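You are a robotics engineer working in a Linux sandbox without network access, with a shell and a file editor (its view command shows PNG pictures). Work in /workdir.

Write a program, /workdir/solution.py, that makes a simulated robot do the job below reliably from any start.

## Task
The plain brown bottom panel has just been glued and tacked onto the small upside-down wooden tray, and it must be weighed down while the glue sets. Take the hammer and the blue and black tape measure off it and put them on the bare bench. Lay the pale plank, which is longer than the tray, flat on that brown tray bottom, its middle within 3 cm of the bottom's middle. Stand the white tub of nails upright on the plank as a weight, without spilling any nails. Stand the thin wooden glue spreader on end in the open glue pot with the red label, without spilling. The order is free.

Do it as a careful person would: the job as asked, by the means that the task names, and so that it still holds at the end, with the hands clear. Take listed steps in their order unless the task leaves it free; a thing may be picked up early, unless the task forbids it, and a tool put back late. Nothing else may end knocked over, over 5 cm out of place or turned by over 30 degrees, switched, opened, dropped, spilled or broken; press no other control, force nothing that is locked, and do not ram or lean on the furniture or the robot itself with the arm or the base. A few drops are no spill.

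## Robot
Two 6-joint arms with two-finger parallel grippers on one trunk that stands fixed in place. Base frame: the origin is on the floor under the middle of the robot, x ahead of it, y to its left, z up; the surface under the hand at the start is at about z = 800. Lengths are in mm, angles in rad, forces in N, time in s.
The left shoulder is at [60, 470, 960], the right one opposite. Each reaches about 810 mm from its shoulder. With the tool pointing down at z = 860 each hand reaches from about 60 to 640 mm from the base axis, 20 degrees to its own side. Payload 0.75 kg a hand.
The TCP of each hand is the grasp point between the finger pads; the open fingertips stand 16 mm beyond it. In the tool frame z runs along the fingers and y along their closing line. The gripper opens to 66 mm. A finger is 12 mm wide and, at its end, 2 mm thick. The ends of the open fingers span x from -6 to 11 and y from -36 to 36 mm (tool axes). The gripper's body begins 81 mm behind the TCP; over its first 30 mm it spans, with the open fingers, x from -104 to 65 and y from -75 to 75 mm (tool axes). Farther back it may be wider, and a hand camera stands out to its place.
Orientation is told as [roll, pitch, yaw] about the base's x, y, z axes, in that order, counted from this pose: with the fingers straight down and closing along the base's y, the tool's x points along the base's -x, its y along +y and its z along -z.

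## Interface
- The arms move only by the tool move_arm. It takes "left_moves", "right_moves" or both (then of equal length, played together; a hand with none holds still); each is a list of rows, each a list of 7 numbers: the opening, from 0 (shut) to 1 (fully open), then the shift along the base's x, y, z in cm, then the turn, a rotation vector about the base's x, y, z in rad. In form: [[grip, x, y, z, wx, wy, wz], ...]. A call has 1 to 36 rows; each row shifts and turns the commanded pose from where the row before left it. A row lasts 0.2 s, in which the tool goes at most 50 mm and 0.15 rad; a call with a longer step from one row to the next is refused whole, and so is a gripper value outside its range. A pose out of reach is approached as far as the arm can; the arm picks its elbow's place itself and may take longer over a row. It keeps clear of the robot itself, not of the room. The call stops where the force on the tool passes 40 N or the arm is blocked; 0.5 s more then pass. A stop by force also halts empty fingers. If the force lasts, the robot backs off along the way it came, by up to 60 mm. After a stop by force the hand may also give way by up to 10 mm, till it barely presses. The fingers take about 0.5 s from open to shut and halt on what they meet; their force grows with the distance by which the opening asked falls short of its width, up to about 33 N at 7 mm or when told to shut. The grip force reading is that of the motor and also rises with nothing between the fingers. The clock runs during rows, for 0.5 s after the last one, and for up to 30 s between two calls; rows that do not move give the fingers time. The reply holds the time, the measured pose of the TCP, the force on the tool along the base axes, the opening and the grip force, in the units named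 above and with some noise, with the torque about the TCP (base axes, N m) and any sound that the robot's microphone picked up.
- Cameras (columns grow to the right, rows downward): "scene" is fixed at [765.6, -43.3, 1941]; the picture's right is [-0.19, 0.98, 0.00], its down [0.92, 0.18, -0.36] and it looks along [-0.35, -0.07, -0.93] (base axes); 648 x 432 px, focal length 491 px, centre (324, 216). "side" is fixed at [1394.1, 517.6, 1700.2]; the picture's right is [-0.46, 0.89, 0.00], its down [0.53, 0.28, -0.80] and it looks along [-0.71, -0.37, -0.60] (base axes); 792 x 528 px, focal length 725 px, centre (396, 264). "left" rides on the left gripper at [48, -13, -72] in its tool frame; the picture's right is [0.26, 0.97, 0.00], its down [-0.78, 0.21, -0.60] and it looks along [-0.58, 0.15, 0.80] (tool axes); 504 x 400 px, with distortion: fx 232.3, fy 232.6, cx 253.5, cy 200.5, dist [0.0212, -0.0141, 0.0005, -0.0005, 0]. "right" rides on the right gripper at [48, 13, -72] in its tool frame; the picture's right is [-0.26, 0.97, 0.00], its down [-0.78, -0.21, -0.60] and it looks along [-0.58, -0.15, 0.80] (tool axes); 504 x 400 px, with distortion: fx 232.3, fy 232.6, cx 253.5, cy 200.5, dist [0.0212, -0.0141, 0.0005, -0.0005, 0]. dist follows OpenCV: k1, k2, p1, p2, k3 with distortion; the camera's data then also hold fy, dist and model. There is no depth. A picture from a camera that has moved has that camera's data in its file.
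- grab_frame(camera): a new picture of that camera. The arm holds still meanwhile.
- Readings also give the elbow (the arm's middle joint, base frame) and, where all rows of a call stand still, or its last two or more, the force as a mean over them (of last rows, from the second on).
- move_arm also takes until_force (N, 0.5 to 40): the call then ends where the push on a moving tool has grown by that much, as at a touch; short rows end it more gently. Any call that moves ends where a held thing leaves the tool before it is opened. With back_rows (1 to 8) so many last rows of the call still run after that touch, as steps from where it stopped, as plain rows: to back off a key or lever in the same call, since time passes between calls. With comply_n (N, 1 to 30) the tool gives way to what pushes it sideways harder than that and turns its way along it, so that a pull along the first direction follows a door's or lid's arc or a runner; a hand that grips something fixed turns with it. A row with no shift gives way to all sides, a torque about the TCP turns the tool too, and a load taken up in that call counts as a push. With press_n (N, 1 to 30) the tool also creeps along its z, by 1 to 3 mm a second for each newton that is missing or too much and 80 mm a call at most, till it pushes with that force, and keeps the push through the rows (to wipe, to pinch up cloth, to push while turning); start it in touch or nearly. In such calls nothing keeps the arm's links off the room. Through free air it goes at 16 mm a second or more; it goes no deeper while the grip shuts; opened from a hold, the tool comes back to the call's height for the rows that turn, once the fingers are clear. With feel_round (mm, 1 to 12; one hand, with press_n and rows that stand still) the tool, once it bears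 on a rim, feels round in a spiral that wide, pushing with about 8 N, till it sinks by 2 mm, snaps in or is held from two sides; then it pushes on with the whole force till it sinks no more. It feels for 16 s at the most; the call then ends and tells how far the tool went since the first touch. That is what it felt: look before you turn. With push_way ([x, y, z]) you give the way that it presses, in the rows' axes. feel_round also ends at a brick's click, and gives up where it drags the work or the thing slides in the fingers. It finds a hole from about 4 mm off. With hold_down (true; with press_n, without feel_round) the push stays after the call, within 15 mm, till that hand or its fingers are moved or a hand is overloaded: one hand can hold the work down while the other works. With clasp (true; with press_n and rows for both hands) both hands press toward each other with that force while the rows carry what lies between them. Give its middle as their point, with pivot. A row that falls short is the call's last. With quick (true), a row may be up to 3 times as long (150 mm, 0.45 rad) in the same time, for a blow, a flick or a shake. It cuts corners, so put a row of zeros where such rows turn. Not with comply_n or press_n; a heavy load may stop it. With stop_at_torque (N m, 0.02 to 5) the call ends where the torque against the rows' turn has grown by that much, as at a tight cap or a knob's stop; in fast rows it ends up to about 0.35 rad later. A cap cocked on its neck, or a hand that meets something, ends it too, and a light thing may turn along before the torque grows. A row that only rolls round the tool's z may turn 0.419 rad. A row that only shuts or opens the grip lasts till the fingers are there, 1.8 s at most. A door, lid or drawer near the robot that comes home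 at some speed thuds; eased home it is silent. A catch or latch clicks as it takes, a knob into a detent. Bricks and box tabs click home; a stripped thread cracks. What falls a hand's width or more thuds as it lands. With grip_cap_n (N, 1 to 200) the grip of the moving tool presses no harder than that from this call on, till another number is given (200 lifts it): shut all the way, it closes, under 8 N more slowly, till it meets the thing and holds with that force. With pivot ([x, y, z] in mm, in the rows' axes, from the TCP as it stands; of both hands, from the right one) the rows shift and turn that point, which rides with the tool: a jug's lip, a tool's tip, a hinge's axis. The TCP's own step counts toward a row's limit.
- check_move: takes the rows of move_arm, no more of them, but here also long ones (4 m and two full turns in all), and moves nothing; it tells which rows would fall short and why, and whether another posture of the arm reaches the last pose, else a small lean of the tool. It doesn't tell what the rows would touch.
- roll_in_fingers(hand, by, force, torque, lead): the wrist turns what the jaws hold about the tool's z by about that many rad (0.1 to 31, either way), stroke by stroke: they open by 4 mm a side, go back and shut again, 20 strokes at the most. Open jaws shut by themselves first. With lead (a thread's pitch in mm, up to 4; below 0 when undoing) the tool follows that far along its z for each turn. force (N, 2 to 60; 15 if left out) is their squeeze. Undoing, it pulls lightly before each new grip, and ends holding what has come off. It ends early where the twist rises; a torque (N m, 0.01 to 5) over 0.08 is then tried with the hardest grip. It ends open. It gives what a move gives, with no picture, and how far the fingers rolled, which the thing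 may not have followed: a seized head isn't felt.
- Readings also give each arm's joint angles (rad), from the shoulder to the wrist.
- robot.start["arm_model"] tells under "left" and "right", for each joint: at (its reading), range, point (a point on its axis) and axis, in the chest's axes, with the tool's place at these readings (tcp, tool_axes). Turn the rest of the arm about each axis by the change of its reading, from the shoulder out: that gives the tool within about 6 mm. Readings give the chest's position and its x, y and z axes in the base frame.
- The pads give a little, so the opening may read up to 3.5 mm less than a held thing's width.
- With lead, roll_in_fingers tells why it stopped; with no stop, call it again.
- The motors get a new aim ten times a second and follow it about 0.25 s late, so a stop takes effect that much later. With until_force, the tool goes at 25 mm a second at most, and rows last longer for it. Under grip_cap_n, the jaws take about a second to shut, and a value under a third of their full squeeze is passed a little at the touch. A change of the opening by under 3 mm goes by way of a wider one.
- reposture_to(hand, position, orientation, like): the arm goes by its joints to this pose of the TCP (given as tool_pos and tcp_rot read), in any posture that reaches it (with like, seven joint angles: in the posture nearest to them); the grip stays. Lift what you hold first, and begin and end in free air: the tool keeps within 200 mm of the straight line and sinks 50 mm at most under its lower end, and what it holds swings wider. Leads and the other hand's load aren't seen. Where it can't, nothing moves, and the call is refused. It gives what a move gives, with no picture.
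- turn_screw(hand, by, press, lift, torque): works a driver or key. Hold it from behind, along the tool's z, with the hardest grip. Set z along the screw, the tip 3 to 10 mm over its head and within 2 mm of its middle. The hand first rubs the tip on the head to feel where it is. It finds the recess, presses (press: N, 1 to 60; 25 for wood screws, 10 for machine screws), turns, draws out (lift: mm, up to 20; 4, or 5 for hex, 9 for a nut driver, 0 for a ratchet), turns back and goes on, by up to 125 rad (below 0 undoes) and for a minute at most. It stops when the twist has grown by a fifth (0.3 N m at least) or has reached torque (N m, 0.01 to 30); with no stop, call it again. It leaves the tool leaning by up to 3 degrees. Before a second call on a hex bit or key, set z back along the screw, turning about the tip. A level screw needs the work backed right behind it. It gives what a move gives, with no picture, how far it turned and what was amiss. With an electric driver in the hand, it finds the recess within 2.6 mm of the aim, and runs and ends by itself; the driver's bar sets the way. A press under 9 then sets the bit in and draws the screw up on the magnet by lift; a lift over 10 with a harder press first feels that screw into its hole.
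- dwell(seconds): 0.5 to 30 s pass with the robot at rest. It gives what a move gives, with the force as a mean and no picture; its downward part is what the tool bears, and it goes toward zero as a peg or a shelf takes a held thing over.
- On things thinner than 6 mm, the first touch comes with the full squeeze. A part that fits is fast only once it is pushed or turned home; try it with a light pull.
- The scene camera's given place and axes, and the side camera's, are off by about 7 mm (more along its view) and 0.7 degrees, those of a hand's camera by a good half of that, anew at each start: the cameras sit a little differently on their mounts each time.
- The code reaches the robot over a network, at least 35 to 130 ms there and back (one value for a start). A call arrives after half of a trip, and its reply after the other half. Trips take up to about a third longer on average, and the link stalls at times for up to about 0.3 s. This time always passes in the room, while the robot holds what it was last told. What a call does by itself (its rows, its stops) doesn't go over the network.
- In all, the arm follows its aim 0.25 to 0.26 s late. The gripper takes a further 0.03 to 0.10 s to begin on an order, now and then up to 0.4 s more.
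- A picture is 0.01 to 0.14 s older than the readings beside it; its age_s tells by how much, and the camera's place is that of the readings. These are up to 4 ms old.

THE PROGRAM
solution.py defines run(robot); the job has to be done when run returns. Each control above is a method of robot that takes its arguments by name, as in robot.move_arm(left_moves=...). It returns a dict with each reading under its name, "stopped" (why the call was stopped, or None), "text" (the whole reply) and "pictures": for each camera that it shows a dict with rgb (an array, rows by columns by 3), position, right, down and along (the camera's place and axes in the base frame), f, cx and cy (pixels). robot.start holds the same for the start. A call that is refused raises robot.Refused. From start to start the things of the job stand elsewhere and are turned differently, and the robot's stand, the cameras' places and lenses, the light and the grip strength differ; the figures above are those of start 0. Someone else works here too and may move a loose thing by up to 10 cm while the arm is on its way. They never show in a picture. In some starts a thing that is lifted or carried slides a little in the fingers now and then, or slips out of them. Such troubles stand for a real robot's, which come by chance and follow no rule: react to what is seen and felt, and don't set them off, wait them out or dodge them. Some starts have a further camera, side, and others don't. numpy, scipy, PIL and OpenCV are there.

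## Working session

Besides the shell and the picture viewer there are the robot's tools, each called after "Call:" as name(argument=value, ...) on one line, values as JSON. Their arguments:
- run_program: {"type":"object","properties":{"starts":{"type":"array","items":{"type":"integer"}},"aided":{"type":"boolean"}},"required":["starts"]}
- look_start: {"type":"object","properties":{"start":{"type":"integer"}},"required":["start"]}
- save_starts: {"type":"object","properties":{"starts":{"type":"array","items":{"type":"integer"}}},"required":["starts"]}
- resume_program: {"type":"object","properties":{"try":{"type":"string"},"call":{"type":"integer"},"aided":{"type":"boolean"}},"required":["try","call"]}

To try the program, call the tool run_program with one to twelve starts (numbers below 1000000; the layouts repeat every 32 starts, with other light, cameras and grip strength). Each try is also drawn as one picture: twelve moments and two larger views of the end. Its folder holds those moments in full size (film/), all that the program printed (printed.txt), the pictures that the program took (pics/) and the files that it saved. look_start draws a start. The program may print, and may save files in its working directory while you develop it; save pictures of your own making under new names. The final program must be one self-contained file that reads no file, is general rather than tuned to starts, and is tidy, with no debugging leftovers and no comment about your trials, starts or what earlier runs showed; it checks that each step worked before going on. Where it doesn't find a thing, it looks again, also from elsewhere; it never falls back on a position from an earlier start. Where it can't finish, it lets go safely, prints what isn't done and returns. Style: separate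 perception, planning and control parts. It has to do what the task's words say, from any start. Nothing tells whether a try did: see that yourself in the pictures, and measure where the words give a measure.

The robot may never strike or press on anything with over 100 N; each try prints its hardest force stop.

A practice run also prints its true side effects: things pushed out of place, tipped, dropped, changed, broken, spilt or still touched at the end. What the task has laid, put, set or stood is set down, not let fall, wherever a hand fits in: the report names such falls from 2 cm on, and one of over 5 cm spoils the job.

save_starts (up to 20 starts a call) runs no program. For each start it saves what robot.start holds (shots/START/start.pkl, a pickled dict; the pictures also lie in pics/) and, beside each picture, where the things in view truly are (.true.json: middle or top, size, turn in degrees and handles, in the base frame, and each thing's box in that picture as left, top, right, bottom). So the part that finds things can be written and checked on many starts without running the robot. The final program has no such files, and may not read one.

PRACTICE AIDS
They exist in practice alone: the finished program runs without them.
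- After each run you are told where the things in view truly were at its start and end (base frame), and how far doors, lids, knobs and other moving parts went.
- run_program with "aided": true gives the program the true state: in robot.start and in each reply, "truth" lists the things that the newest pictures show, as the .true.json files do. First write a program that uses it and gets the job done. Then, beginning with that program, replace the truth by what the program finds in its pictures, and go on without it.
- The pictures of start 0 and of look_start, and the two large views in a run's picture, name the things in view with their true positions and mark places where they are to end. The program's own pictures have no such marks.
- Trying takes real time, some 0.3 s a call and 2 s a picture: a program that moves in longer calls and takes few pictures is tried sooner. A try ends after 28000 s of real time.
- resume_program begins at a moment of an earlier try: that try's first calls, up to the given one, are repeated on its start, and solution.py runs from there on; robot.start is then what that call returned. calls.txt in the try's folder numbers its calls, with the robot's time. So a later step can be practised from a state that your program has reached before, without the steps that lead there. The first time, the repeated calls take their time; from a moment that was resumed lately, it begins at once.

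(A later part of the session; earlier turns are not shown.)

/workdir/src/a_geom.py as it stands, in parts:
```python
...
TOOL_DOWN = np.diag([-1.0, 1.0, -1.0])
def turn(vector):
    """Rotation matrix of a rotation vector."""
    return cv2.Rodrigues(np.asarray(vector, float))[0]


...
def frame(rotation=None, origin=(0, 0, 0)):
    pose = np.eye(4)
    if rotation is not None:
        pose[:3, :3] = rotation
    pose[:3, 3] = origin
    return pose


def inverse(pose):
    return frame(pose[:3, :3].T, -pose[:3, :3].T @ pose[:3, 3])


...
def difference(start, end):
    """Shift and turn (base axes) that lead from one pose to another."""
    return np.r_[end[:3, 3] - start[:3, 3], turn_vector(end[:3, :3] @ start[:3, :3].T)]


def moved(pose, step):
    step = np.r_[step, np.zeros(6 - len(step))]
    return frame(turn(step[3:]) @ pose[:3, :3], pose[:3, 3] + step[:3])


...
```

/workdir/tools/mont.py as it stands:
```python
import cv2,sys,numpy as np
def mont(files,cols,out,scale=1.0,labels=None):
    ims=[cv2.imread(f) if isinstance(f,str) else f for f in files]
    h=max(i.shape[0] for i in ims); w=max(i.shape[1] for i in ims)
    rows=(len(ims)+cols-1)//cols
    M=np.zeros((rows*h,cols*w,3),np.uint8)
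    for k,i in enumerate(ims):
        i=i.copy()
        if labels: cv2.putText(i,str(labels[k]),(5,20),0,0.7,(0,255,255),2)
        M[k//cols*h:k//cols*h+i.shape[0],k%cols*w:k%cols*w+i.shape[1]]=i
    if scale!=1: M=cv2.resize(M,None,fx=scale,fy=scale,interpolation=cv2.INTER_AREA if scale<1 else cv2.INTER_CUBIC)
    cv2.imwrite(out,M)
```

```bash
cd /workdir; cat > src/b_view.py <<'E'
from a_geom import *
BENCH = 800.0


class View:
    """One picture with its camera."""

    def __init__(self, picture):
        self.rgb = np.ascontiguousarray(picture['rgb'][..., :3], np.uint8)
        axes = np.array([picture['right'], picture['down'], picture['along']], float).T
        self.pose = frame(Rotation.from_matrix(axes).as_matrix(), picture['position'])
        self.focal = np.array([picture['f'], picture.get('fy', picture['f'])], float)
        self.centre = np.array([picture['cx'], picture['cy']], float) - 0.5
        self.dist = np.array(picture.get('dist', np.zeros(5)), float)
        self.size = np.array(self.rgb.shape[1::-1])

    def project(self, points, pose=None):
        """Pixels of points in the base frame; points behind the camera fall far outside."""
        pose = self.pose if pose is None else pose
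        local = (np.asarray(points, float) - pose[:3, 3]) @ pose[:3, :3]
        depth = np.maximum(local[..., 2], 1e-3)
        x, y = local[..., 0] / depth, local[..., 1] / depth
        k1, k2, p1, p2, k3 = self.dist
        r2 = np.minimum(x * x + y * y, 2.5)
        gain = 1 + r2 * (k1 + r2 * (k2 + r2 * k3))
        u = x * gain + 2 * p1 * x * y + p2 * (r2 + 2 * x * x)
        v = y * gain + 2 * p2 * x * y + p1 * (r2 + 2 * y * y)
        pixels = np.stack([u, v], -1) * self.focal + self.centre
        pixels[(x * x + y * y) > 9] = -1e4
        return pixels

    def rays(self, pixels):
        matrix = np.array([[self.focal[0], 0, self.centre[0]], [0, self.focal[1], self.centre[1]], [0, 0, 1]])
        flat = cv2.undistortPoints(np.asarray(pixels, float).reshape(-1, 1, 2), matrix, self.dist)[:, 0]
        return np.c_[flat, np.ones(len(flat))] @ self.pose[:3, :3].T

    def on_plane(self, pixels, height):
        rays = self.rays(pixels)
        return self.pose[:3, 3] + rays * ((height - self.pose[2, 3]) / rays[:, 2])[:, None]

    def inside(self, pixels, margin=1):
        return ((pixels >= margin) & (pixels <= self.size - 1 - margin)).all(-1)


def sample(image, pixels):
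    """Interpolated image values at an array of pixels."""
    flat = np.asarray(pixels, np.float32).reshape(-1, 2)
    count = len(flat)
    grid = np.zeros((-(-count // 1024) * 1024, 2), np.float32)
    grid[:count] = flat
    values = cv2.remap(image, grid.reshape(-1, 1024, 2), None, cv2.INTER_LINEAR, borderMode=cv2.BORDER_REPLICATE)
    return values.reshape(-1, *image.shape[2:])[:count].reshape(*pixels.shape[:-1], *image.shape[2:])


def plane_grid(low, high, step, height):
    x, y = np.meshgrid(np.arange(low[0], high[0], step), np.arange(low[1], high[1], step), indexing='ij')
    return np.stack([x, y, np.full_like(x, height)], -1).astype(float)
E
cat > tools/reg0.py <<'E'
import sys,pickle,time; sys.path[:0]=['src','tools']
from b_view import *
from mont import mont
from scipy.optimize import least_squares
def rpose(r,h): return frame(Rotation.from_euler('xyz',r[h+'_tcp_rot']).as_matrix()@TOOL_DOWN, r[h+'_tool_pos'])
STEP=1.5; LOW=np.array([150.,-900]); HIGH=np.array([1200.,900])
GRID=plane_grid(LOW,HIGH,STEP,BENCH)
def texture(view,ok):
    g=np.log(cv2.cvtColor(view.rgb,cv2.COLOR_RGB2GRAY).astype(np.float32)+12)
    return g
def band(img,ok):
    w=ok.astype(np.float32)
    b=lambda s: cv2.GaussianBlur(img*w,(0,0),s)/np.maximum(cv2.GaussianBlur(w,(0,0),s),1e-3)
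    d=(b(1.0)-b(4.5))*w
    return np.tanh(d/0.1).astype(np.float32)
def ortho(view,grid,free=None):
    px=view.project(grid); ok=view.inside(px,2)
    g=np.log(cv2.cvtColor(view.rgb,cv2.COLOR_RGB2GRAY).astype(np.float32)+12)
    if free is not None: ok&=sample(free.astype(np.float32),px)>0.99
    return band(sample(g,px),ok),ok
def lightmask(view):
    g=cv2.GaussianBlur(view.rgb.max(2),(0,0),1.5)
    return cv2.erode((g>85).astype(np.uint8),np.ones((7,7)))
def register(view,ref,refok,dbg=False):
    nominal=view.pose.copy(); free=lightmask(view)
    for it,(half,reach) in enumerate([(14,26),(12,5),(10,3)]):
        c=view.pose[:3,3]
        i0=np.clip(((c[:2]-420-LOW)/STEP).astype(int),0,None); i1=((c[:2]+420-LOW)/STEP).astype(int)
        sl=np.s_[i0[0]:i1[0],i0[1]:i1[1]]
        G=GRID[sl]; img,ok=ortho(view,G,free)
        ray=G-c; dist=np.linalg.norm(ray,axis=2)
        ok&=(dist**2/np.abs(ray[...,2])/view.focal[0]<3.2)
        R=ref[sl]; Rok=refok[sl]
        full=cv2.blur(ok.astype(np.float32),(2*half+1,)*2)>0.9
        full&=cv2.blur(Rok.astype(np.float32),(2*half+1,)*2)>0.9
        m=half+reach; A=[];B=[];S=[]
        for i in range(m,G.shape[0]-m,half):
            for j in range(m,G.shape[1]-m,half):
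                if not full[i,j]: continue
                s=cv2.matchTemplate(R[i-m:i+m+1,j-m:j+m+1],img[i-half:i+half+1,j-half:j+half+1],cv2.TM_CCOEFF_NORMED)
                a,b=np.unravel_index(s.argmax(),s.shape)
                if s[a,b]<0.35 or not(0<a<2*reach and 0<b<2*reach): continue
                da=(s[a+1,b]-s[a-1,b])/(2*(2*s[a,b]-s[a+1,b]-s[a-1,b])+1e-9)
                db=(s[a,b+1]-s[a,b-1])/(2*(2*s[a,b]-s[a,b+1]-s[a,b-1])+1e-9)
                A.append(G[i,j]); B.append(G[i,j]+STEP*np.array([a+da-reach,b+db-reach,0])); S.append(s[a,b])
        if len(A)<8: return None
        A=np.array(A);B=np.array(B); px=view.project(A)
        if it==0:
            Hm,inl=cv2.findHomography(A[:,:2],B[:,:2],cv2.RANSAC,2.5)
            if Hm is None: return None
            inl=inl[:,0]>0
        else: inl=np.ones(len(A),bool)
        local=view.rays(px)@view.pose[:3,:3]
        def res(x,inl=inl):
            T=moved(nominal,x); r=local[inl]@T[:3,:3].T
            hit=T[:3,3]+r*((BENCH-T[2,3])/r[:,2])[:,None]
            return np.r_[(hit-B[inl])[:,:2].ravel(),x[:3]/40,x[3:]/0.1]
        sol=least_squares(res,difference(nominal,view.pose),loss='cauchy',f_scale=0.6 if it else 1.5,x_scale=[1,1,1,.005,.005,.005])
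        view.pose=moved(nominal,sol.x)
        e=np.linalg.norm(res(sol.x,np.ones(len(A),bool))[:-6].reshape(-1,2),axis=1)
    return (e<1.2).sum(),len(e),np.median(e),np.median(S)
if __name__=='__main__':
  for run in sys.argv[1:]:
    log=pickle.load(open(run+'/log.pkl','rb')); out=[]
    for e in log:
        if e['kind']=='move': last=e['r']
        if e['kind']!='pic': continue
        v=View(e['r']['pictures'][e['cam']]); h=e['cam']
        if h=='scene': ref,refok=ortho(v,GRID,lightmask(v)); continue
        if h=='side': continue
        nom=v.pose.copy(); T=rpose(last,h); t=time.time()
        q=register(v,ref,refok)
        true=v.pose@inverse(nom)@T
        out.append((h,q,T,true,np.array(last[h+'_joint angles']),time.time()-t))
    print(run)
    for h in ('left','right'):
        for hh,q,T,true,j,t in out:
            if hh==h:
                d=difference(T,true)
                print(h[0],np.round(T[:3,3]).astype(int),'err',' '.join(f'{x:6.1f}' for x in np.r_[d[:3],np.degrees(d[3:])]),'| tool',' '.join(f'{x:5.1f}' for x in np.degrees(d[3:]@T[:3,:3])),'|',q and (int(q[0]),q[1],round(float(q[2]),2),round(float(q[3]),2)),round(t,2))
    pickle.dump(out,open(run+'/reg.pkl','wb'))
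E
python3 tools/reg0.py runs/005_start0 runs/005_start3
```

```text
runs/005_start0
l [ 594  351 1010] err   10.0    2.2    3.8   -0.1    0.3   -0.9 | tool   0.6  -0.2   0.7 | (151, 167, 0.11, 0.98) 0.41
l [499 216 998] err    9.4   -4.1    3.4    0.4    0.3   -0.8 | tool  -0.4  -0.4   0.8 | (239, 325, 0.39, 0.92) 0.42
l [498 215 972] err    9.5   -4.3    3.6    0.4    0.3   -0.7 | tool  -0.5  -0.4   0.7 | (194, 283, 0.43, 0.91) 0.44
l [436 439 969] err   11.8   -4.2    4.5   -0.4    0.3   -1.0 | tool  -0.6   0.4   0.8 | (315, 354, 0.45, 0.98) 0.43
l [414 438 972] err    8.6   -3.8    3.5    0.0   -0.1   -0.6 | tool   0.1   0.2   0.6 | (262, 288, 0.23, 0.97) 0.37
l [412 437 957] err    8.6   -4.0    3.5   -0.0   -0.2   -0.6 | tool   0.1   0.2   0.6 | (249, 271, 0.25, 0.97) 0.35
l [ 396  448 1023] err    9.8   -1.9    3.3   -0.1    0.5   -0.7 | tool   0.7   0.1   0.5 | (239, 290, 0.26, 0.97) 0.4
l [538 426 990] err    9.6    0.2    4.6   -0.3    0.3   -0.8 | tool   0.6  -0.0   0.7 | (224, 251, 0.19, 0.98) 0.38
l [538 426 968] err    9.7    0.3    4.4   -0.3    0.2   -0.8 | tool   0.5  -0.0   0.7 | (215, 247, 0.21, 0.98) 0.38
l [540 417 968] err    8.9   -1.4    4.4   -0.2    0.5   -0.7 | tool   0.5   0.2   0.8 | (273, 294, 0.2, 0.98) 0.36
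l [507 223 987] err   10.1   -2.9    4.2    0.2    0.3   -0.9 | tool  -0.4  -0.3   0.8 | (298, 383, 0.45, 0.96) 0.45
l [508 222 966] err   10.2   -3.0    4.7    0.3    0.2   -0.8 | tool  -0.4  -0.3   0.8 | (275, 357, 0.45, 0.95) 0.38
r [ 377 -291  996] err   15.7    3.7    1.5   -0.5   -2.7    1.2 | tool   2.7  -0.7  -1.1 | (373, 379, 0.19, 0.98) 0.37
r [ 566 -401 1006] err   13.8   -1.2   -0.2   -1.9   -2.7    0.2 | tool   2.8   1.4  -0.9 | (428, 442, 0.26, 0.98) 0.44
r [ 569 -401  987] err   13.8   -1.2   -0.1   -1.9   -2.7    0.2 | tool   2.8   1.4  -1.0 | (392, 400, 0.24, 0.98) 0.44
r [ 399 -268  989] err   13.9    2.8    1.0   -0.9   -3.1    0.3 | tool   2.6   0.9  -1.7 | (197, 200, 0.15, 0.99) 0.35
r [ 443 -276 1002] err    7.3   -4.7   -5.3   -1.4   -2.3    0.3 | tool  -0.9  -2.2  -1.2 | (546, 573, 0.33, 0.98) 0.5
r [ 446 -275  983] err    7.2   -4.8   -5.4   -1.4   -2.3    0.4 | tool  -0.9  -2.2  -1.3 | (531, 545, 0.32, 0.98) 0.47
r [ 320 -475 1006] err    7.6  -10.4   -5.1   -2.7   -1.0    0.3 | tool   1.5  -2.4  -0.7 | (349, 390, 0.33, 0.97) 0.42
r [ 387 -212 1014] err   10.0   -1.3   -1.1   -0.2   -2.2    1.1 | tool  -1.3  -1.8  -1.1 | (419, 430, 0.22, 0.98) 0.38
r [ 389 -208  994] err    9.9   -1.1   -1.2   -0.1   -2.2    1.2 | tool  -1.3  -1.7  -1.2 | (396, 399, 0.22, 0.98) 0.35
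r [ 283 -223  984] err   12.8   -0.4    0.1   -0.1   -2.3    0.9 | tool  -0.2  -1.9  -1.6 | (235, 254, 0.24, 0.97) 0.31
r [ 484 -195 1011] err   13.6    0.5    1.3   -0.9   -2.8    0.5 | tool   2.0  -1.6  -1.4 | (285, 289, 0.14, 0.99) 0.31
r [ 486 -194  991] err   13.6    0.3    1.4   -0.9   -2.8    0.5 | tool   2.0  -1.6  -1.5 | (269, 274, 0.13, 0.99) 0.26
runs/005_start3
l [ 391  392 1002] err   -1.3  -12.0    5.5   -2.5    1.8    0.9 | tool   2.6   1.7  -0.8 | (347, 398, 0.2, 0.98) 0.28
l [ 401  186 1020] err    1.7  -10.0    8.5   -1.8    2.6    0.5 | tool  -0.8   2.6  -1.7 | (277, 319, 0.34, 0.97) 0.33
l [403 183 999] err    1.4   -9.9    8.4   -1.8    2.6    0.7 | tool  -0.7   2.5  -1.9 | (267, 311, 0.32, 0.97) 0.39
l [ 451  464 1000] err    6.4   -9.9    5.8   -2.7    1.3    0.8 | tool   1.4  -2.6  -0.5 | (276, 300, 0.19, 0.98) 0.34
l [ 318  194 1021] err    3.0  -13.0    8.3   -1.6    2.6    0.4 | tool  -2.6   1.5  -0.5 | (194, 226, 0.21, 0.97) 0.26
l [ 320  192 1002] err    3.2  -12.8    8.2   -1.6    2.6    0.6 | tool  -2.6   1.5  -0.8 | (183, 213, 0.22, 0.97) 0.22
l [425 361 987] err    0.8  -13.8    8.2   -2.7    1.8    0.8 | tool   1.6   2.8  -0.8 | (345, 362, 0.16, 0.99) 0.29
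l [348 239 996] err    4.5  -13.5    9.9   -2.2    2.3    0.6 | tool  -1.8   2.6  -0.8 | (264, 318, 0.19, 0.98) 0.34
l [347 239 977] err    4.6  -13.6    9.9   -2.2    2.3    0.8 | tool  -1.7   2.5  -1.1 | (254, 313, 0.2, 0.98) 0.33
l [487 316 974] err    5.1  -12.2   11.6   -3.0    1.7    0.6 | tool   0.2   3.3  -1.2 | (300, 327, 0.19, 0.98) 0.4
l [544 270 979] err   -0.5   -8.9    6.5   -2.3    2.3    0.5 | tool   2.0   2.3  -1.1 | (173, 178, 0.09, 0.99) 0.24
l [548 269 959] err   -0.7   -8.7    6.6   -2.2    2.2    0.6 | tool   2.0   2.2  -1.3 | (146, 158, 0.09, 0.98) 0.23
r [ 311 -284 1027] err   -1.5  -17.5   -0.2    0.7    0.7   -3.7 | tool  -1.1   0.9   3.6 | (477, 538, 0.46, 0.98) 0.32
r [ 296 -464 1013] err   -0.9  -14.8    1.4    1.5    0.8   -3.7 | tool  -0.3   1.1   3.9 | (195, 205, 0.41, 0.98) 0.26
r [ 294 -464  992] err   -1.2  -14.3    1.0    1.3    0.8   -3.9 | tool  -0.3   0.8   4.1 | (184, 196, 0.42, 0.97) 0.27
r [ 409 -445 1035] err   -1.5  -16.7    0.8    1.3    0.5   -3.5 | tool  -1.0   0.9   3.5 | (313, 334, 0.41, 0.98) 0.32
r [ 534 -465  990] err    3.3  -20.8   -3.5    2.3   -0.1   -3.5 | tool  -1.7  -0.9   3.7 | (99, 100, 0.22, 0.99) 0.19
r [ 537 -466  972] err    3.0  -21.2   -3.9    2.4   -0.1   -3.5 | tool  -1.7  -1.0   3.8 | (83, 83, 0.2, 0.99) 0.18
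r [ 326 -235 1009] err    2.1  -15.4   -2.3    1.6    1.5   -3.8 | tool  -0.6  -0.1   4.4 | (296, 315, 0.36, 0.98) 0.3
r [ 497 -430 1033] err    3.8  -19.2   -1.7    2.3    0.8   -3.5 | tool  -1.3  -1.1   3.9 | (226, 237, 0.22, 0.99) 0.31
r [ 500 -432 1012] err    4.0  -19.4   -2.0    2.2    0.8   -3.6 | tool  -1.2  -1.1   4.0 | (218, 231, 0.22, 0.99) 0.32
r [ 542 -488 1025] err   -1.8  -14.2    1.9    0.4   -0.2   -3.2 | tool  -0.9   0.0   3.1 | (104, 106, 0.17, 0.99) 0.23
r [ 473 -317  998] err    3.0  -15.6   -1.9    1.0    1.1   -3.8 | tool  -0.5  -1.5   3.7 | (292, 314, 0.35, 0.98) 0.28
r [ 469 -317  980] err    2.9  -15.3   -2.0    0.9    1.1   -3.8 | tool  -0.4  -1.5   3.8 | (286, 301, 0.33, 0.98) 0.34
```

Call:
save_starts(starts=[40,41,42,43,44,45,46,47,48,49,50,51,52,53,54,55,56,57,58,59])

```text
shots/40: start.pkl, pics/000_scene.true.json, pics/000_right.true.json, pics/000_left.true.json, pics/000_side.true.json
shots/41: start.pkl, pics/000_scene.true.json, pics/000_right.true.json, pics/000_left.true.json, pics/000_side.true.json
shots/42: start.pkl, pics/000_scene.true.json, pics/000_right.true.json, pics/000_left.true.json, pics/000_side.true.json
shots/43: start.pkl, pics/000_scene.true.json, pics/000_right.true.json, pics/000_left.true.json, pics/000_side.true.json
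shots/44: start.pkl, pics/000_scene.true.json, pics/000_right.true.json, pics/000_left.true.json, pics/000_side.true.json
shots/45: start.pkl, pics/000_scene.true.json, pics/000_right.true.json, pics/000_left.true.json, pics/000_side.true.json
shots/46: start.pkl, pics/000_scene.true.json, pics/000_right.true.json, pics/000_left.true.json, pics/000_side.true.json
shots/47: start.pkl, pics/000_scene.true.json, pics/000_right.true.json, pics/000_left.true.json, pics/000_side.true.json
shots/48: start.pkl, pics/000_scene.true.json, pics/000_right.true.json, pics/000_left.true.json, pics/000_side.true.json
shots/49: start.pkl, pics/000_scene.true.json, pics/000_right.true.json, pics/000_left.true.json, pics/000_side.true.json
shots/50: start.pkl, pics/000_scene.true.json, pics/000_right.true.json, pics/000_left.true.json, pics/000_side.true.json
shots/51: start.pkl, pics/000_scene.true.json, pics/000_right.true.json, pics/000_left.true.json, pics/000_side.true.json
shots/52: start.pkl, pics/000_scene.true.json, pics/000_right.true.json, pics/000_left.true.json, pics/000_side.true.json
shots/53: start.pkl, pics/000_scene.true.json, pics/000_right.true.json, pics/000_left.true.json, pics/000_side.true.json
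shots/54: start.pkl, pics/000_scene.true.json, pics/000_right.true.json, pics/000_left.true.json, pics/000_side.true.json
shots/55: start.pkl, pics/000_scene.true.json, pics/000_right.true.json, pics/000_left.true.json, pics/000_side.true.json
shots/56: start.pkl, pics/000_scene.true.json, pics/000_right.true.json, pics/000_left.true.json, pics/000_side.true.json
shots/57: start.pkl, pics/000_scene.true.json, pics/000_right.true.json, pics/000_left.true.json, pics/000_side.true.json
shots/58: start.pkl, pics/000_scene.true.json, pics/000_right.true.json, pics/000_left.true.json, pics/000_side.true.json
shots/59: start.pkl, pics/000_scene.true.json, pics/000_right.true.json, pics/000_left.true.json, pics/000_side.true.json
```

Call:
save_starts(starts=[1020,1021,1022,1023,1024,1025,1026,1027,1028,1029,1030,1031,1032,1033,1034,1035,1036,1037,1038,1039])

```text
shots/1020: start.pkl, pics/000_scene.true.json, pics/000_right.true.json, pics/000_left.true.json, pics/000_side.true.json
shots/1021: start.pkl, pics/000_scene.true.json, pics/000_right.true.json, pics/000_left.true.json, pics/000_side.true.json
shots/1022: start.pkl, pics/000_scene.true.json, pics/000_right.true.json, pics/000_left.true.json, pics/000_side.true.json
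shots/1023: start.pkl, pics/000_scene.true.json, pics/000_right.true.json, pics/000_left.true.json, pics/000_side.true.json
shots/1024: start.pkl, pics/000_scene.true.json, pics/000_right.true.json, pics/000_left.true.json, pics/000_side.true.json
shots/1025: start.pkl, pics/000_scene.true.json, pics/000_right.true.json, pics/000_left.true.json, pics/000_side.true.json
shots/1026: start.pkl, pics/000_scene.true.json, pics/000_right.true.json, pics/000_left.true.json, pics/000_side.true.json
shots/1027: start.pkl, pics/000_scene.true.json, pics/000_right.true.json, pics/000_left.true.json, pics/000_side.true.json
shots/1028: start.pkl, pics/000_scene.true.json, pics/000_right.true.json, pics/000_left.true.json, pics/000_side.true.json
shots/1029: start.pkl, pics/000_scene.true.json, pics/000_right.true.json, pics/000_left.true.json, pics/000_side.true.json
shots/1030: start.pkl, pics/000_scene.true.json, pics/000_right.true.json, pics/000_left.true.json, pics/000_side.true.json
shots/1031: start.pkl, pics/000_scene.true.json, pics/000_right.true.json, pics/000_left.true.json, pics/000_side.true.json
shots/1032: start.pkl, pics/000_scene.true.json, pics/000_right.true.json, pics/000_left.true.json, pics/000_side.true.json
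shots/1033: start.pkl, pics/000_scene.true.json, pics/000_right.true.json, pics/000_left.true.json, pics/000_side.true.json
shots/1034: start.pkl, pics/000_scene.true.json, pics/000_right.true.json, pics/000_left.true.json, pics/000_side.true.json
shots/1035: start.pkl, pics/000_scene.true.json, pics/000_right.true.json, pics/000_left.true.json, pics/000_side.true.json
shots/1036: start.pkl, pics/000_scene.true.json, pics/000_right.true.json, pics/000_left.true.json, pics/000_side.true.json
shots/1037: start.pkl, pics/000_scene.true.json, pics/000_right.true.json, pics/000_left.true.json, pics/000_side.true.json
shots/1038: start.pkl, pics/000_scene.true.json, pics/000_right.true.json, pics/000_left.true.json, pics/000_side.true.json
shots/1039: start.pkl, pics/000_scene.true.json, pics/000_right.true.json, pics/000_left.true.json, pics/000_side.true.json
```

Call:
save_starts(starts=[500016,500017,500018,500019,500020,500021,500022,500023,500024,500025,500026,500027,500028,500029,500030,500031,500032,500033,500034,500035])

```text
shots/500016: start.pkl, pics/000_scene.true.json, pics/000_right.true.json, pics/000_left.true.json, pics/000_side.true.json
shots/500017: start.pkl, pics/000_scene.true.json, pics/000_right.true.json, pics/000_left.true.json, pics/000_side.true.json
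shots/500018: start.pkl, pics/000_scene.true.json, pics/000_right.true.json, pics/000_left.true.json, pics/000_side.true.json
shots/500019: start.pkl, pics/000_scene.true.json, pics/000_right.true.json, pics/000_left.true.json, pics/000_side.true.json
shots/500020: start.pkl, pics/000_scene.true.json, pics/000_right.true.json, pics/000_left.true.json, pics/000_side.true.json
shots/500021: start.pkl, pics/000_scene.true.json, pics/000_right.true.json, pics/000_left.true.json, pics/000_side.true.json
shots/500022: start.pkl, pics/000_scene.true.json, pics/000_right.true.json, pics/000_left.true.json, pics/000_side.true.json
shots/500023: start.pkl, pics/000_scene.true.json, pics/000_right.true.json, pics/000_left.true.json, pics/000_side.true.json
shots/500024: start.pkl, pics/000_scene.true.json, pics/000_right.true.json, pics/000_left.true.json, pics/000_side.true.json
shots/500025: start.pkl, pics/000_scene.true.json, pics/000_right.true.json, pics/000_left.true.json, pics/000_side.true.json
shots/500026: start.pkl, pics/000_scene.true.json, pics/000_right.true.json, pics/000_left.true.json, pics/000_side.true.json
shots/500027: start.pkl, pics/000_scene.true.json, pics/000_right.true.json, pics/000_left.true.json, pics/000_side.true.json
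shots/500028: start.pkl, pics/000_scene.true.json, pics/000_right.true.json, pics/000_left.true.json, pics/000_side.true.json
shots/500029: start.pkl, pics/000_scene.true.json, pics/000_right.true.json, pics/000_left.true.json, pics/000_side.true.json
shots/500030: start.pkl, pics/000_scene.true.json, pics/000_right.true.json, pics/000_left.true.json, pics/000_side.true.json
shots/500031: start.pkl, pics/000_scene.true.json, pics/000_right.true.json, pics/000_left.true.json, pics/000_side.true.json
shots/500032: start.pkl, pics/000_scene.true.json, pics/000_right.true.json, pics/000_left.true.json, pics/000_side.true.json
shots/500033: start.pkl, pics/000_scene.true.json, pics/000_right.true.json, pics/000_left.true.json, pics/000_side.true.json
shots/500034: start.pkl, pics/000_scene.true.json, pics/000_right.true.json, pics/000_left.true.json, pics/000_side.true.json
shots/500035: start.pkl, pics/000_scene.true.json, pics/000_right.true.json, pics/000_left.true.json, pics/000_side.true.json
```

```bash
cd /workdir; cat > tools/data.py <<'E'
import sys,pickle,json,glob,os; sys.path[:0]=['/workdir/src','/workdir/tools']
import numpy as np
from mont import mont
NAMES={'tray':'tray bottom','hammer':'hammer','tape':'tape measure','plank':'plank','tub':'nail tub','pot':'glue pot','spreader':'glue spreader'}
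def starts(): return sorted(int(s) for s in os.listdir('/workdir/shots'))
def load(s):
    d=pickle.load(open(f'/workdir/shots/{s}/start.pkl','rb')); th={}
    for f in sorted(glob.glob(f'/workdir/shots/{s}/pics/*.true.json')):
        for t in json.load(open(f))['things']:
            if 'centre' in t: th[t['name']]=t
            elif t['name']!='glue pot': th[t['name']]=dict(t,centre=t['top'])
    return d,th
E
python3 - <<'E'
import sys; sys.path[:0]=['/workdir/tools']
from data import *
from b_view import *
S=starts(); print(len(S), [s for s in S if 'side' not in load(s)[0]['pictures']])
print({(n,tuple(t['size'])) for s in S for n,t in load(s)[1].items() if n in NAMES.values()})
r=[(np.median(load(s)[0]['pictures']['scene']['rgb'].reshape(-1,3)[load(s)[0]['pictures']['scene']['rgb'].max(2).ravel()>110],0),s) for s in S]
r.sort(key=lambda a:a[0].sum()); print(r[:3],r[-3:])
pick=[r[0][1],r[1][1],r[2][1],r[-1][1],r[-2][1],r[-3][1]]
r.sort(key=lambda a:a[0][0]/a[0][2]); pick+=[r[0][1],r[-1][1],r[-2][1]]
mont([f'/workdir/shots/{s}/pics/000_scene.png' for s in pick],3,'/workdir/view/a.png',1.0,pick)
E
```

```text
100 []
{('tray bottom', (237.0, 151.0, 6.0)), ('nail tub', (137.0, 135.0, 55.0)), ('tape measure', (72.0, 32.0, 67.0)), ('glue spreader', (207.0, 20.0, 10.0)), ('glue pot', (70.0, 70.0, 116.0)), ('plank', (343.0, 54.0, 20.0)), ('hammer', (219.0, 95.0, 23.0))}
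[(array([149., 130., 100.]), 56), (array([152., 132.,  96.]), 42), (array([155., 132.,  93.]), 500035)] [(array([204., 182., 146.]), 500030), (array([207., 188., 141.]), 0), (array([226., 201., 157.]), 500024)]
```

View /workdir/view/a.png

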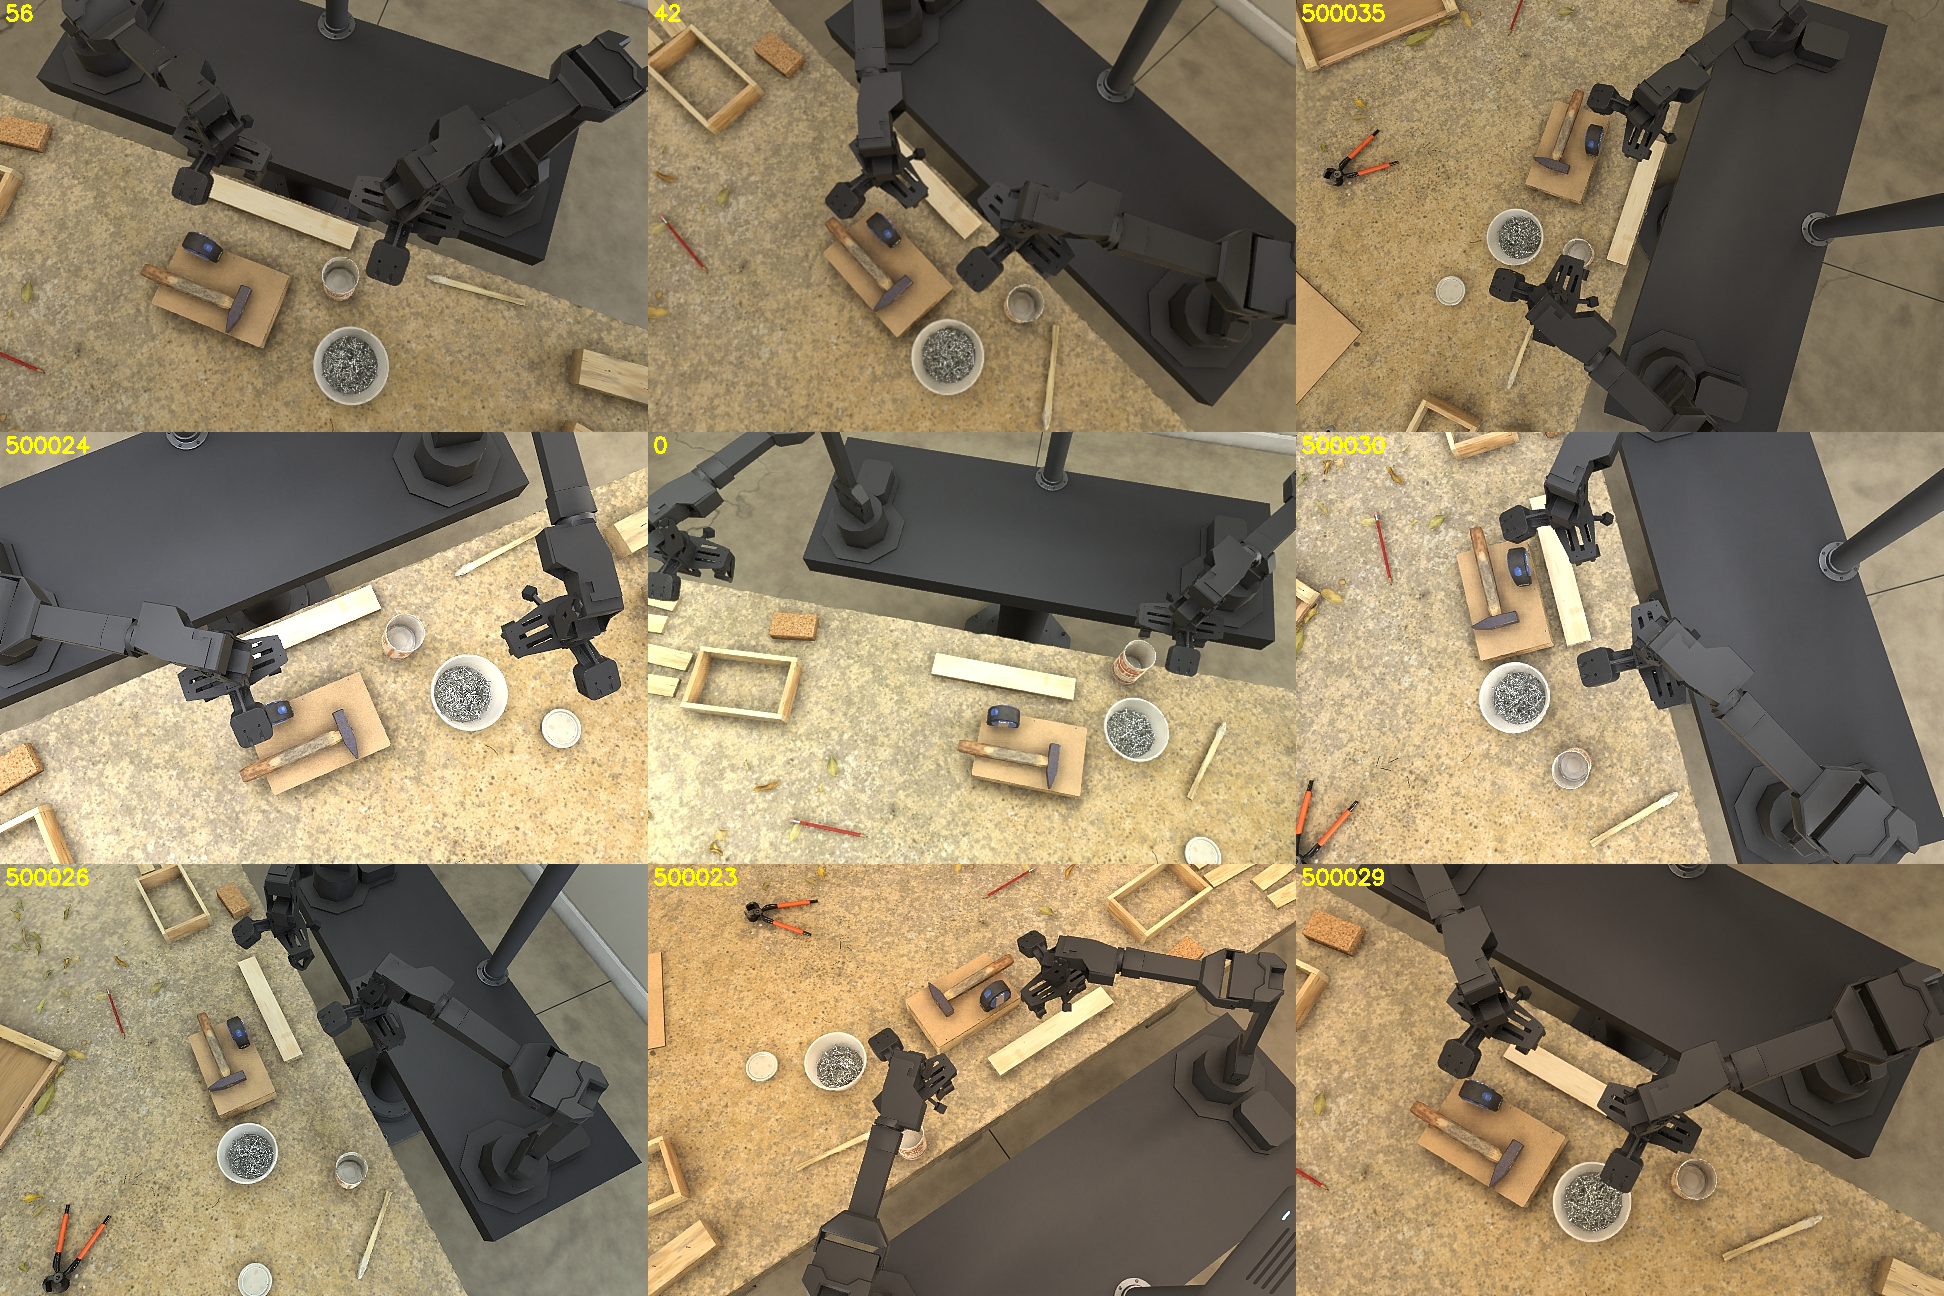

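```bash
cd /workdir; cat > /tmp/probe3.py <<'E'

import pickle, time
def rpose(r,h): return frame(Rotation.from_euler('xyz',r[h+'_tcp_rot']).as_matrix()@TOOL_DOWN, r[h+'_tool_pos'])
def run(robot):
    s=robot.start; log=[dict(kind='start',r=s)]
    H=('left','right')
    cmd={h:frame(TOOL_DOWN,s[h+'_tool_pos']) for h in H}
    def go(t,grip=1,speed=40):
        d={h:difference(cmd[h],p) for h,p in t.items()}
        n=int(max(max(np.linalg.norm(a[:3])/speed,np.linalg.norm(a[3:])/0.13) for a in d.values()))+1
        r=robot.move_arm(**{h+'_moves':[[grip,*(a[:3]/n/10),*(a[3:]/n)]]*n for h,a in d.items()})
        cmd.update(t)
        log.append(dict(kind='move',r=r,cmd=dict(cmd)))
        if r['stopped']: print('STOP',r['stopped'])
    def grab(c):
        r=robot.grab_frame(camera=c)
        log.append(dict(kind='pic',cam=c,r=r)); return r
    def P(p,yaw,lean=(0,0)): return frame(turn([lean[0],lean[1],0])@turn([0,0,yaw])@TOOL_DOWN,p)
    go({'left':P((330,470,1120),0),'right':P((330,-470,1120),0)})
    go({'left':P((130,770,1120),1.2),'right':P((130,-770,1120),-1.2)})
    th={t['name']:t for t in grab('scene')['truth'] if 'centre' in t}; grab('side')
    go({'left':P((330,470,1100),0),'right':P((330,-470,1100),0)})
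    C=lambda n:np.array(th[n]['centre'])
    def view(h,target,yaw,back,z,lean=0):
        d=np.array([np.cos(yaw),np.sin(yaw),0]); p=target-back*d; p[2]=z
        ax=np.cross(d,[0,0,1])*lean
        go({h:P(p,yaw,ax[:2])}); grab(h)
    view('right',C('tape measure'),0,60,980)
    view('right',C('tape measure'),0,110,930,0.5)
    view('right',C('tape measure'),0.8,70,970,0.2)
    view('right',C('tape measure'),1.57,110,930,0.5)
    view('right',C('hammer'),1.0,30,990,0.3)
    view('right',C('hammer')+[0,40,0],0.3,60,980,0.3)
    view('right',C('plank'),0,10,980,0)
    view('right',C('plank'),1.57,10,900,0)
    go({'right':P((330,-200,1050),0)})
    view('left',C('nail tub'),-0.6,0,1000,0)
    view('left',C('nail tub'),-0.6,40,960,0.2)
    view('left',C('nail tub'),-1.57,150,960,0.3)
    view('left',C('glue pot'),-1.0,0,1000,0)
    view('left',C('glue pot'),-1.57,150,970,0.2)
    view('left',C('glue spreader'),0,20,980,0)
    y=np.radians(th['glue spreader']['yaw']); y=(y+np.pi/2)%np.pi-np.pi/2
    view('left',C('glue spreader'),y,10,900,0)
    view('left',C('glue spreader'),y-np.sign(y)*1.57,20,900,0)
    go({'left':P((330,400,1050),0)})
    go({'left':P((330,130,1060),-1.57,(-0.7,0)),'right':P((330,-50,980),0)}); grab('left')
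    go({'right':P((330,-50,980),-1.57)}); grab('left'); grab('side')
    go({'right':P((330,-80,980),1.57)}); grab('left')
    for g in (0.75,0.5,0.25,0):
        go({'left':P((330,400,1000),0),'right':P((400,-400,950),0)},g); grab('right'); grab('left')
    pickle.dump(log,open('log.pkl','wb'))
E
cat src/a_geom.py /tmp/probe3.py > solution.py
```

```text
(no output)
```

Call:
run_program(starts=[17,22,10], aided=true)

```text
start 17: the program crashed; ended at 35 s after 28 calls; force stops 0; side effects: none; picture: runs/009_start17/film.png
truly, at the start (base frame, mm): tape measure middle [460.0, -128.0, 885.0], turned 90.0 degrees; concrete bench top [930.0, 60.0, 800.0], turned 90.0 degrees; hammer middle [535.0, -116.0, 863.0], turned 90.0 degrees; plank middle [374.0, -147.0, 810.0], turned 90.0 degrees; tray bottom middle [510.0, -68.0, 849.0], turned 90.0 degrees; nail tub middle [483.0, 169.0, 827.0], turned -70.0 degrees; glue spreader middle [359.0, 474.0, 805.0], turned 35.0 degrees; glue pot top [261.0, 148.0, 804.0], turned -2.0 degrees; glue pot middle [261.0, 148.0, 858.0], turned -2.0 degrees; tray frame middle [510.0, -68.0, 823.0], turned 90.0 degrees
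truly, at the end (base frame, mm): tape measure middle [460.0, -128.0, 885.0], turned 90.0 degrees; concrete bench top [930.0, 60.0, 800.0], turned 90.0 degrees; hammer middle [535.0, -116.0, 863.0], turned 90.0 degrees; plank middle [374.0, -147.0, 810.0], turned 90.0 degrees; tray bottom middle [510.0, -68.0, 849.0], turned 90.0 degrees; nail tub middle [483.0, 169.0, 827.0], turned -70.0 degrees; glue spreader middle [359.0, 474.0, 805.0], turned 35.0 degrees; glue pot top [261.0, 148.0, 804.0], turned -2.0 degrees; glue pot lid middle [650.0, 450.0, 805.0], turned 90.0 degrees; twig middle [672.0, 233.0, 801.0], turned 29.0 degrees; glue pot middle [261.0, 148.0, 858.0], turned -2.0 degrees; tray frame middle [510.0, -68.0, 823.0], turned 90.0 degrees; dry leaf middle [618.0, -380.0, 805.0], turned 26.0 degrees; sanding block middle [310.0, -570.0, 815.0], turned 98.0 degrees
Traceback (most recent call last):
  File "solution.py", line 121, in run
    view('left',C('glue pot'),-1.0,0,1000,0)
                ~^^^^^^^^^^^^
  File "solution.py", line 104, in <lambda>
    C=lambda n:np.array(th[n]['centre'])
                        ~~^^^
KeyError: 'glue pot'

start 22: the program crashed; ended at 35 s after 28 calls; force stops 0; side effects: none; picture: runs/009_start22/film.png
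truly, at the start (base frame, mm): tape measure middle [407.0, -100.0, 885.0], turned 90.0 degrees; concrete bench top [930.0, 10.0, 800.0], turned 90.0 degrees; hammer middle [482.0, -88.0, 863.0], turned 90.0 degrees; plank middle [278.0, -117.0, 810.0], turned 90.0 degrees; tray bottom middle [457.0, -40.0, 849.0], turned 90.0 degrees; nail tub middle [490.0, 179.0, 827.0], turned -91.0 degrees; glue spreader middle [432.0, 430.0, 805.0], turned 162.0 degrees; glue pot top [349.0, 152.0, 804.0], turned -146.0 degrees; glue pot middle [349.0, 152.0, 858.0], turned -146.0 degrees; tray frame middle [457.0, -40.0, 823.0], turned 90.0 degrees
truly, at the end (base frame, mm): tape measure middle [407.0, -100.0, 885.0], turned 90.0 degrees; concrete bench top [930.0, 10.0, 800.0], turned 90.0 degrees; hammer middle [482.0, -88.0, 863.0], turned 90.0 degrees; plank middle [278.0, -117.0, 810.0], turned 90.0 degrees; tray bottom middle [457.0, -40.0, 849.0], turned 90.0 degrees; nail tub middle [490.0, 179.0, 827.0], turned -91.0 degrees; glue spreader middle [432.0, 430.0, 805.0], turned 162.0 degrees; glue pot top [349.0, 152.0, 804.0], turned -146.0 degrees; twig middle [619.0, 261.0, 801.0], turned 29.0 degrees; glue pot lid middle [650.0, 400.0, 805.0], turned 90.0 degrees; glue pot middle [349.0, 152.0, 858.0], turned -146.0 degrees; tray frame middle [457.0, -40.0, 823.0], turned 90.0 degrees; dry leaf middle [618.0, -430.0, 805.0], turned 26.0 degrees
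Traceback (most recent call last):
  File "solution.py", line 121, in run
    view('left',C('glue pot'),-1.0,0,1000,0)
                ~^^^^^^^^^^^^
  File "solution.py", line 104, in <lambda>
    C=lambda n:np.array(th[n]['centre'])
                        ~~^^^
KeyError: 'glue pot'

start 10: the program crashed; ended at 34 s after 28 calls; force stops 0; side effects: none; picture: runs/009_start10/film.png
truly, at the start (base frame, mm): tape measure middle [412.0, -100.0, 885.0], turned 90.0 degrees; concrete bench top [930.0, 10.0, 800.0], turned 90.0 degrees; hammer middle [488.0, -88.0, 863.0], turned 90.0 degrees; plank middle [271.0, -151.0, 810.0], turned 90.0 degrees; tray bottom middle [462.0, -40.0, 849.0], turned 90.0 degrees; nail tub middle [488.0, 174.0, 827.0], turned -11.0 degrees; glue spreader middle [365.0, 349.0, 805.0], turned -142.0 degrees; glue pot top [311.0, 205.0, 804.0], turned -142.0 degrees; glue pot middle [311.0, 205.0, 858.0], turned -142.0 degrees; tray frame middle [462.0, -40.0, 823.0], turned 90.0 degrees
truly, at the end (base frame, mm): tape measure middle [412.0, -100.0, 885.0], turned 90.0 degrees; concrete bench top [930.0, 10.0, 800.0], turned 90.0 degrees; hammer middle [488.0, -88.0, 863.0], turned 90.0 degrees; plank middle [271.0, -151.0, 810.0], turned 90.0 degrees; tray bottom middle [462.0, -40.0, 849.0], turned 90.0 degrees; nail tub middle [488.0, 174.0, 827.0], turned -11.0 degrees; glue spreader middle [365.0, 349.0, 805.0], turned -142.0 degrees; glue pot top [311.0, 205.0, 804.0], turned -142.0 degrees; twig middle [624.0, 261.0, 801.0], turned 29.0 degrees; glue pot lid middle [650.0, 400.0, 805.0], turned 90.0 degrees; glue pot middle [311.0, 205.0, 858.0], turned -142.0 degrees; tray frame middle [462.0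, -40.0, 823.0], turned 90.0 degrees; dry leaf middle [619.0, -430.0, 805.0], turned 26.0 degrees
Traceback (most recent call last):
  File "solution.py", line 121, in run
    view('left',C('glue pot'),-1.0,0,1000,0)
                ~^^^^^^^^^^^^
  File "solution.py", line 104, in <lambda>
    C=lambda n:np.array(th[n]['centre'])
                        ~~^^^
KeyError: 'glue pot'
```

```bash
cd /workdir; sed -i "s/th={t\['name'\]:t for t in grab('scene')\['truth'\] if 'centre' in t}/th={t['name']:dict(t,centre=t.get('centre',t.get('top'))) for t in grab('scene')['truth']}/" /tmp/probe3.py; cat src/a_geom.py /tmp/probe3.py > solution.py; grep -n "th={" solution.py
```

```text
102:    th={t['name']:dict(t,centre=t.get('centre',t.get('top'))) for t in grab('scene')['truth']}; grab('side')
```

Call:
run_program(starts=[17,22], aided=true)

```text
start 17: the program ran to its end; ended at 70 s after 58 calls; force stops 0; side effects: none; picture: runs/010_start17/film.png
truly, at the start (base frame, mm): tape measure middle [460.0, -128.0, 885.0], turned 90.0 degrees; concrete bench top [930.0, 60.0, 800.0], turned 90.0 degrees; hammer middle [535.0, -116.0, 863.0], turned 90.0 degrees; plank middle [374.0, -147.0, 810.0], turned 90.0 degrees; tray bottom middle [510.0, -68.0, 849.0], turned 90.0 degrees; nail tub middle [483.0, 169.0, 827.0], turned -70.0 degrees; glue spreader middle [359.0, 474.0, 805.0], turned 35.0 degrees; glue pot top [261.0, 148.0, 804.0], turned -2.0 degrees; glue pot middle [261.0, 148.0, 858.0], turned -2.0 degrees; tray frame middle [510.0, -68.0, 823.0], turned 90.0 degrees
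truly, at the end (base frame, mm): tape measure middle [460.0, -128.0, 885.0], turned 90.0 degrees; concrete bench top [930.0, 60.0, 800.0], turned 90.0 degrees; hammer middle [535.0, -116.0, 863.0], turned 90.0 degrees; plank middle [374.0, -147.0, 810.0], turned 90.0 degrees; tray bottom middle [510.0, -68.0, 849.0], turned 90.0 degrees; nail tub middle [483.0, 169.0, 827.0], turned -70.0 degrees; glue spreader middle [359.0, 474.0, 805.0], turned 35.0 degrees; glue pot top [261.0, 148.0, 804.0], turned -2.0 degrees; sanding block middle [310.0, -570.0, 815.0], turned 98.0 degrees; tray frame middle [480.0, -635.0, 823.0], turned 94.0 degrees; glue pot middle [261.0, 148.0, 858.0], turned -2.0 degrees; tray frame middle [510.0, -68.0, 823.0], turned 90.0 degrees; pencil middle [750.0, -350.0, 805.0], turned 90.0 degrees; glue pot lid middle [650.0, 450.0, 805.0], turned 90.0 degrees; timber block middle [350.0, 800.0, 822.0], turned 95.0 degrees

start 22: the program ran to its end; ended at 69 s after 58 calls; force stops 0; side effects: none; picture: runs/010_start22/film.png
truly, at the start (base frame, mm): tape measure middle [407.0, -100.0, 885.0], turned 90.0 degrees; concrete bench top [930.0, 10.0, 800.0], turned 90.0 degrees; hammer middle [482.0, -88.0, 863.0], turned 90.0 degrees; plank middle [278.0, -117.0, 810.0], turned 90.0 degrees; tray bottom middle [457.0, -40.0, 849.0], turned 90.0 degrees; nail tub middle [490.0, 179.0, 827.0], turned -91.0 degrees; glue spreader middle [432.0, 430.0, 805.0], turned 162.0 degrees; glue pot top [349.0, 152.0, 804.0], turned -146.0 degrees; glue pot middle [349.0, 152.0, 858.0], turned -146.0 degrees; tray frame middle [457.0, -40.0, 823.0], turned 90.0 degrees
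truly, at the end (base frame, mm): tape measure middle [407.0, -100.0, 885.0], turned 90.0 degrees; concrete bench top [930.0, 10.0, 800.0], turned 90.0 degrees; hammer middle [482.0, -88.0, 863.0], turned 90.0 degrees; plank middle [278.0, -117.0, 810.0], turned 90.0 degrees; tray bottom middle [457.0, -40.0, 849.0], turned 90.0 degrees; nail tub middle [490.0, 179.0, 827.0], turned -91.0 degrees; glue spreader middle [432.0, 430.0, 805.0], turned 162.0 degrees; glue pot top [349.0, 152.0, 804.0], turned -146.0 degrees; dry leaf middle [618.0, -430.0, 805.0], turned 26.0 degrees; sanding block middle [310.0, -620.0, 815.0], turned 98.0 degrees; glue pot middle [349.0, 152.0, 858.0], turned -146.0 degrees; tray frame middle [480.0, -685.0, 823.0], turned 94.0 degrees; nail middle [350.0, 710.0, 847.0], turned 95.0 degrees; glue pot lid middle [650.0, 400.0, 805.0], turned 90.0 degrees; pencil middle [750.0, -400.0, 805.0], turned 90.0 degrees; tray frame middle [457.0, -40.0, 823.0], turned 90.0 degrees
```

```bash
cd /workdir; python3 -c "
import sys,glob; sys.path.insert(0,'tools')
from mont import *
f=sorted(glob.glob('runs/010_start17/pics/*.png'))[6:]
mont(f[:12],4,'view/a.png',1,range(12)); mont(f[12:19]+f[20:21]+f[21:29:2],4,'view/b.png',1,list(range(12,19))+[20,21,23,25,27])
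"
```

```text
(no output)
```

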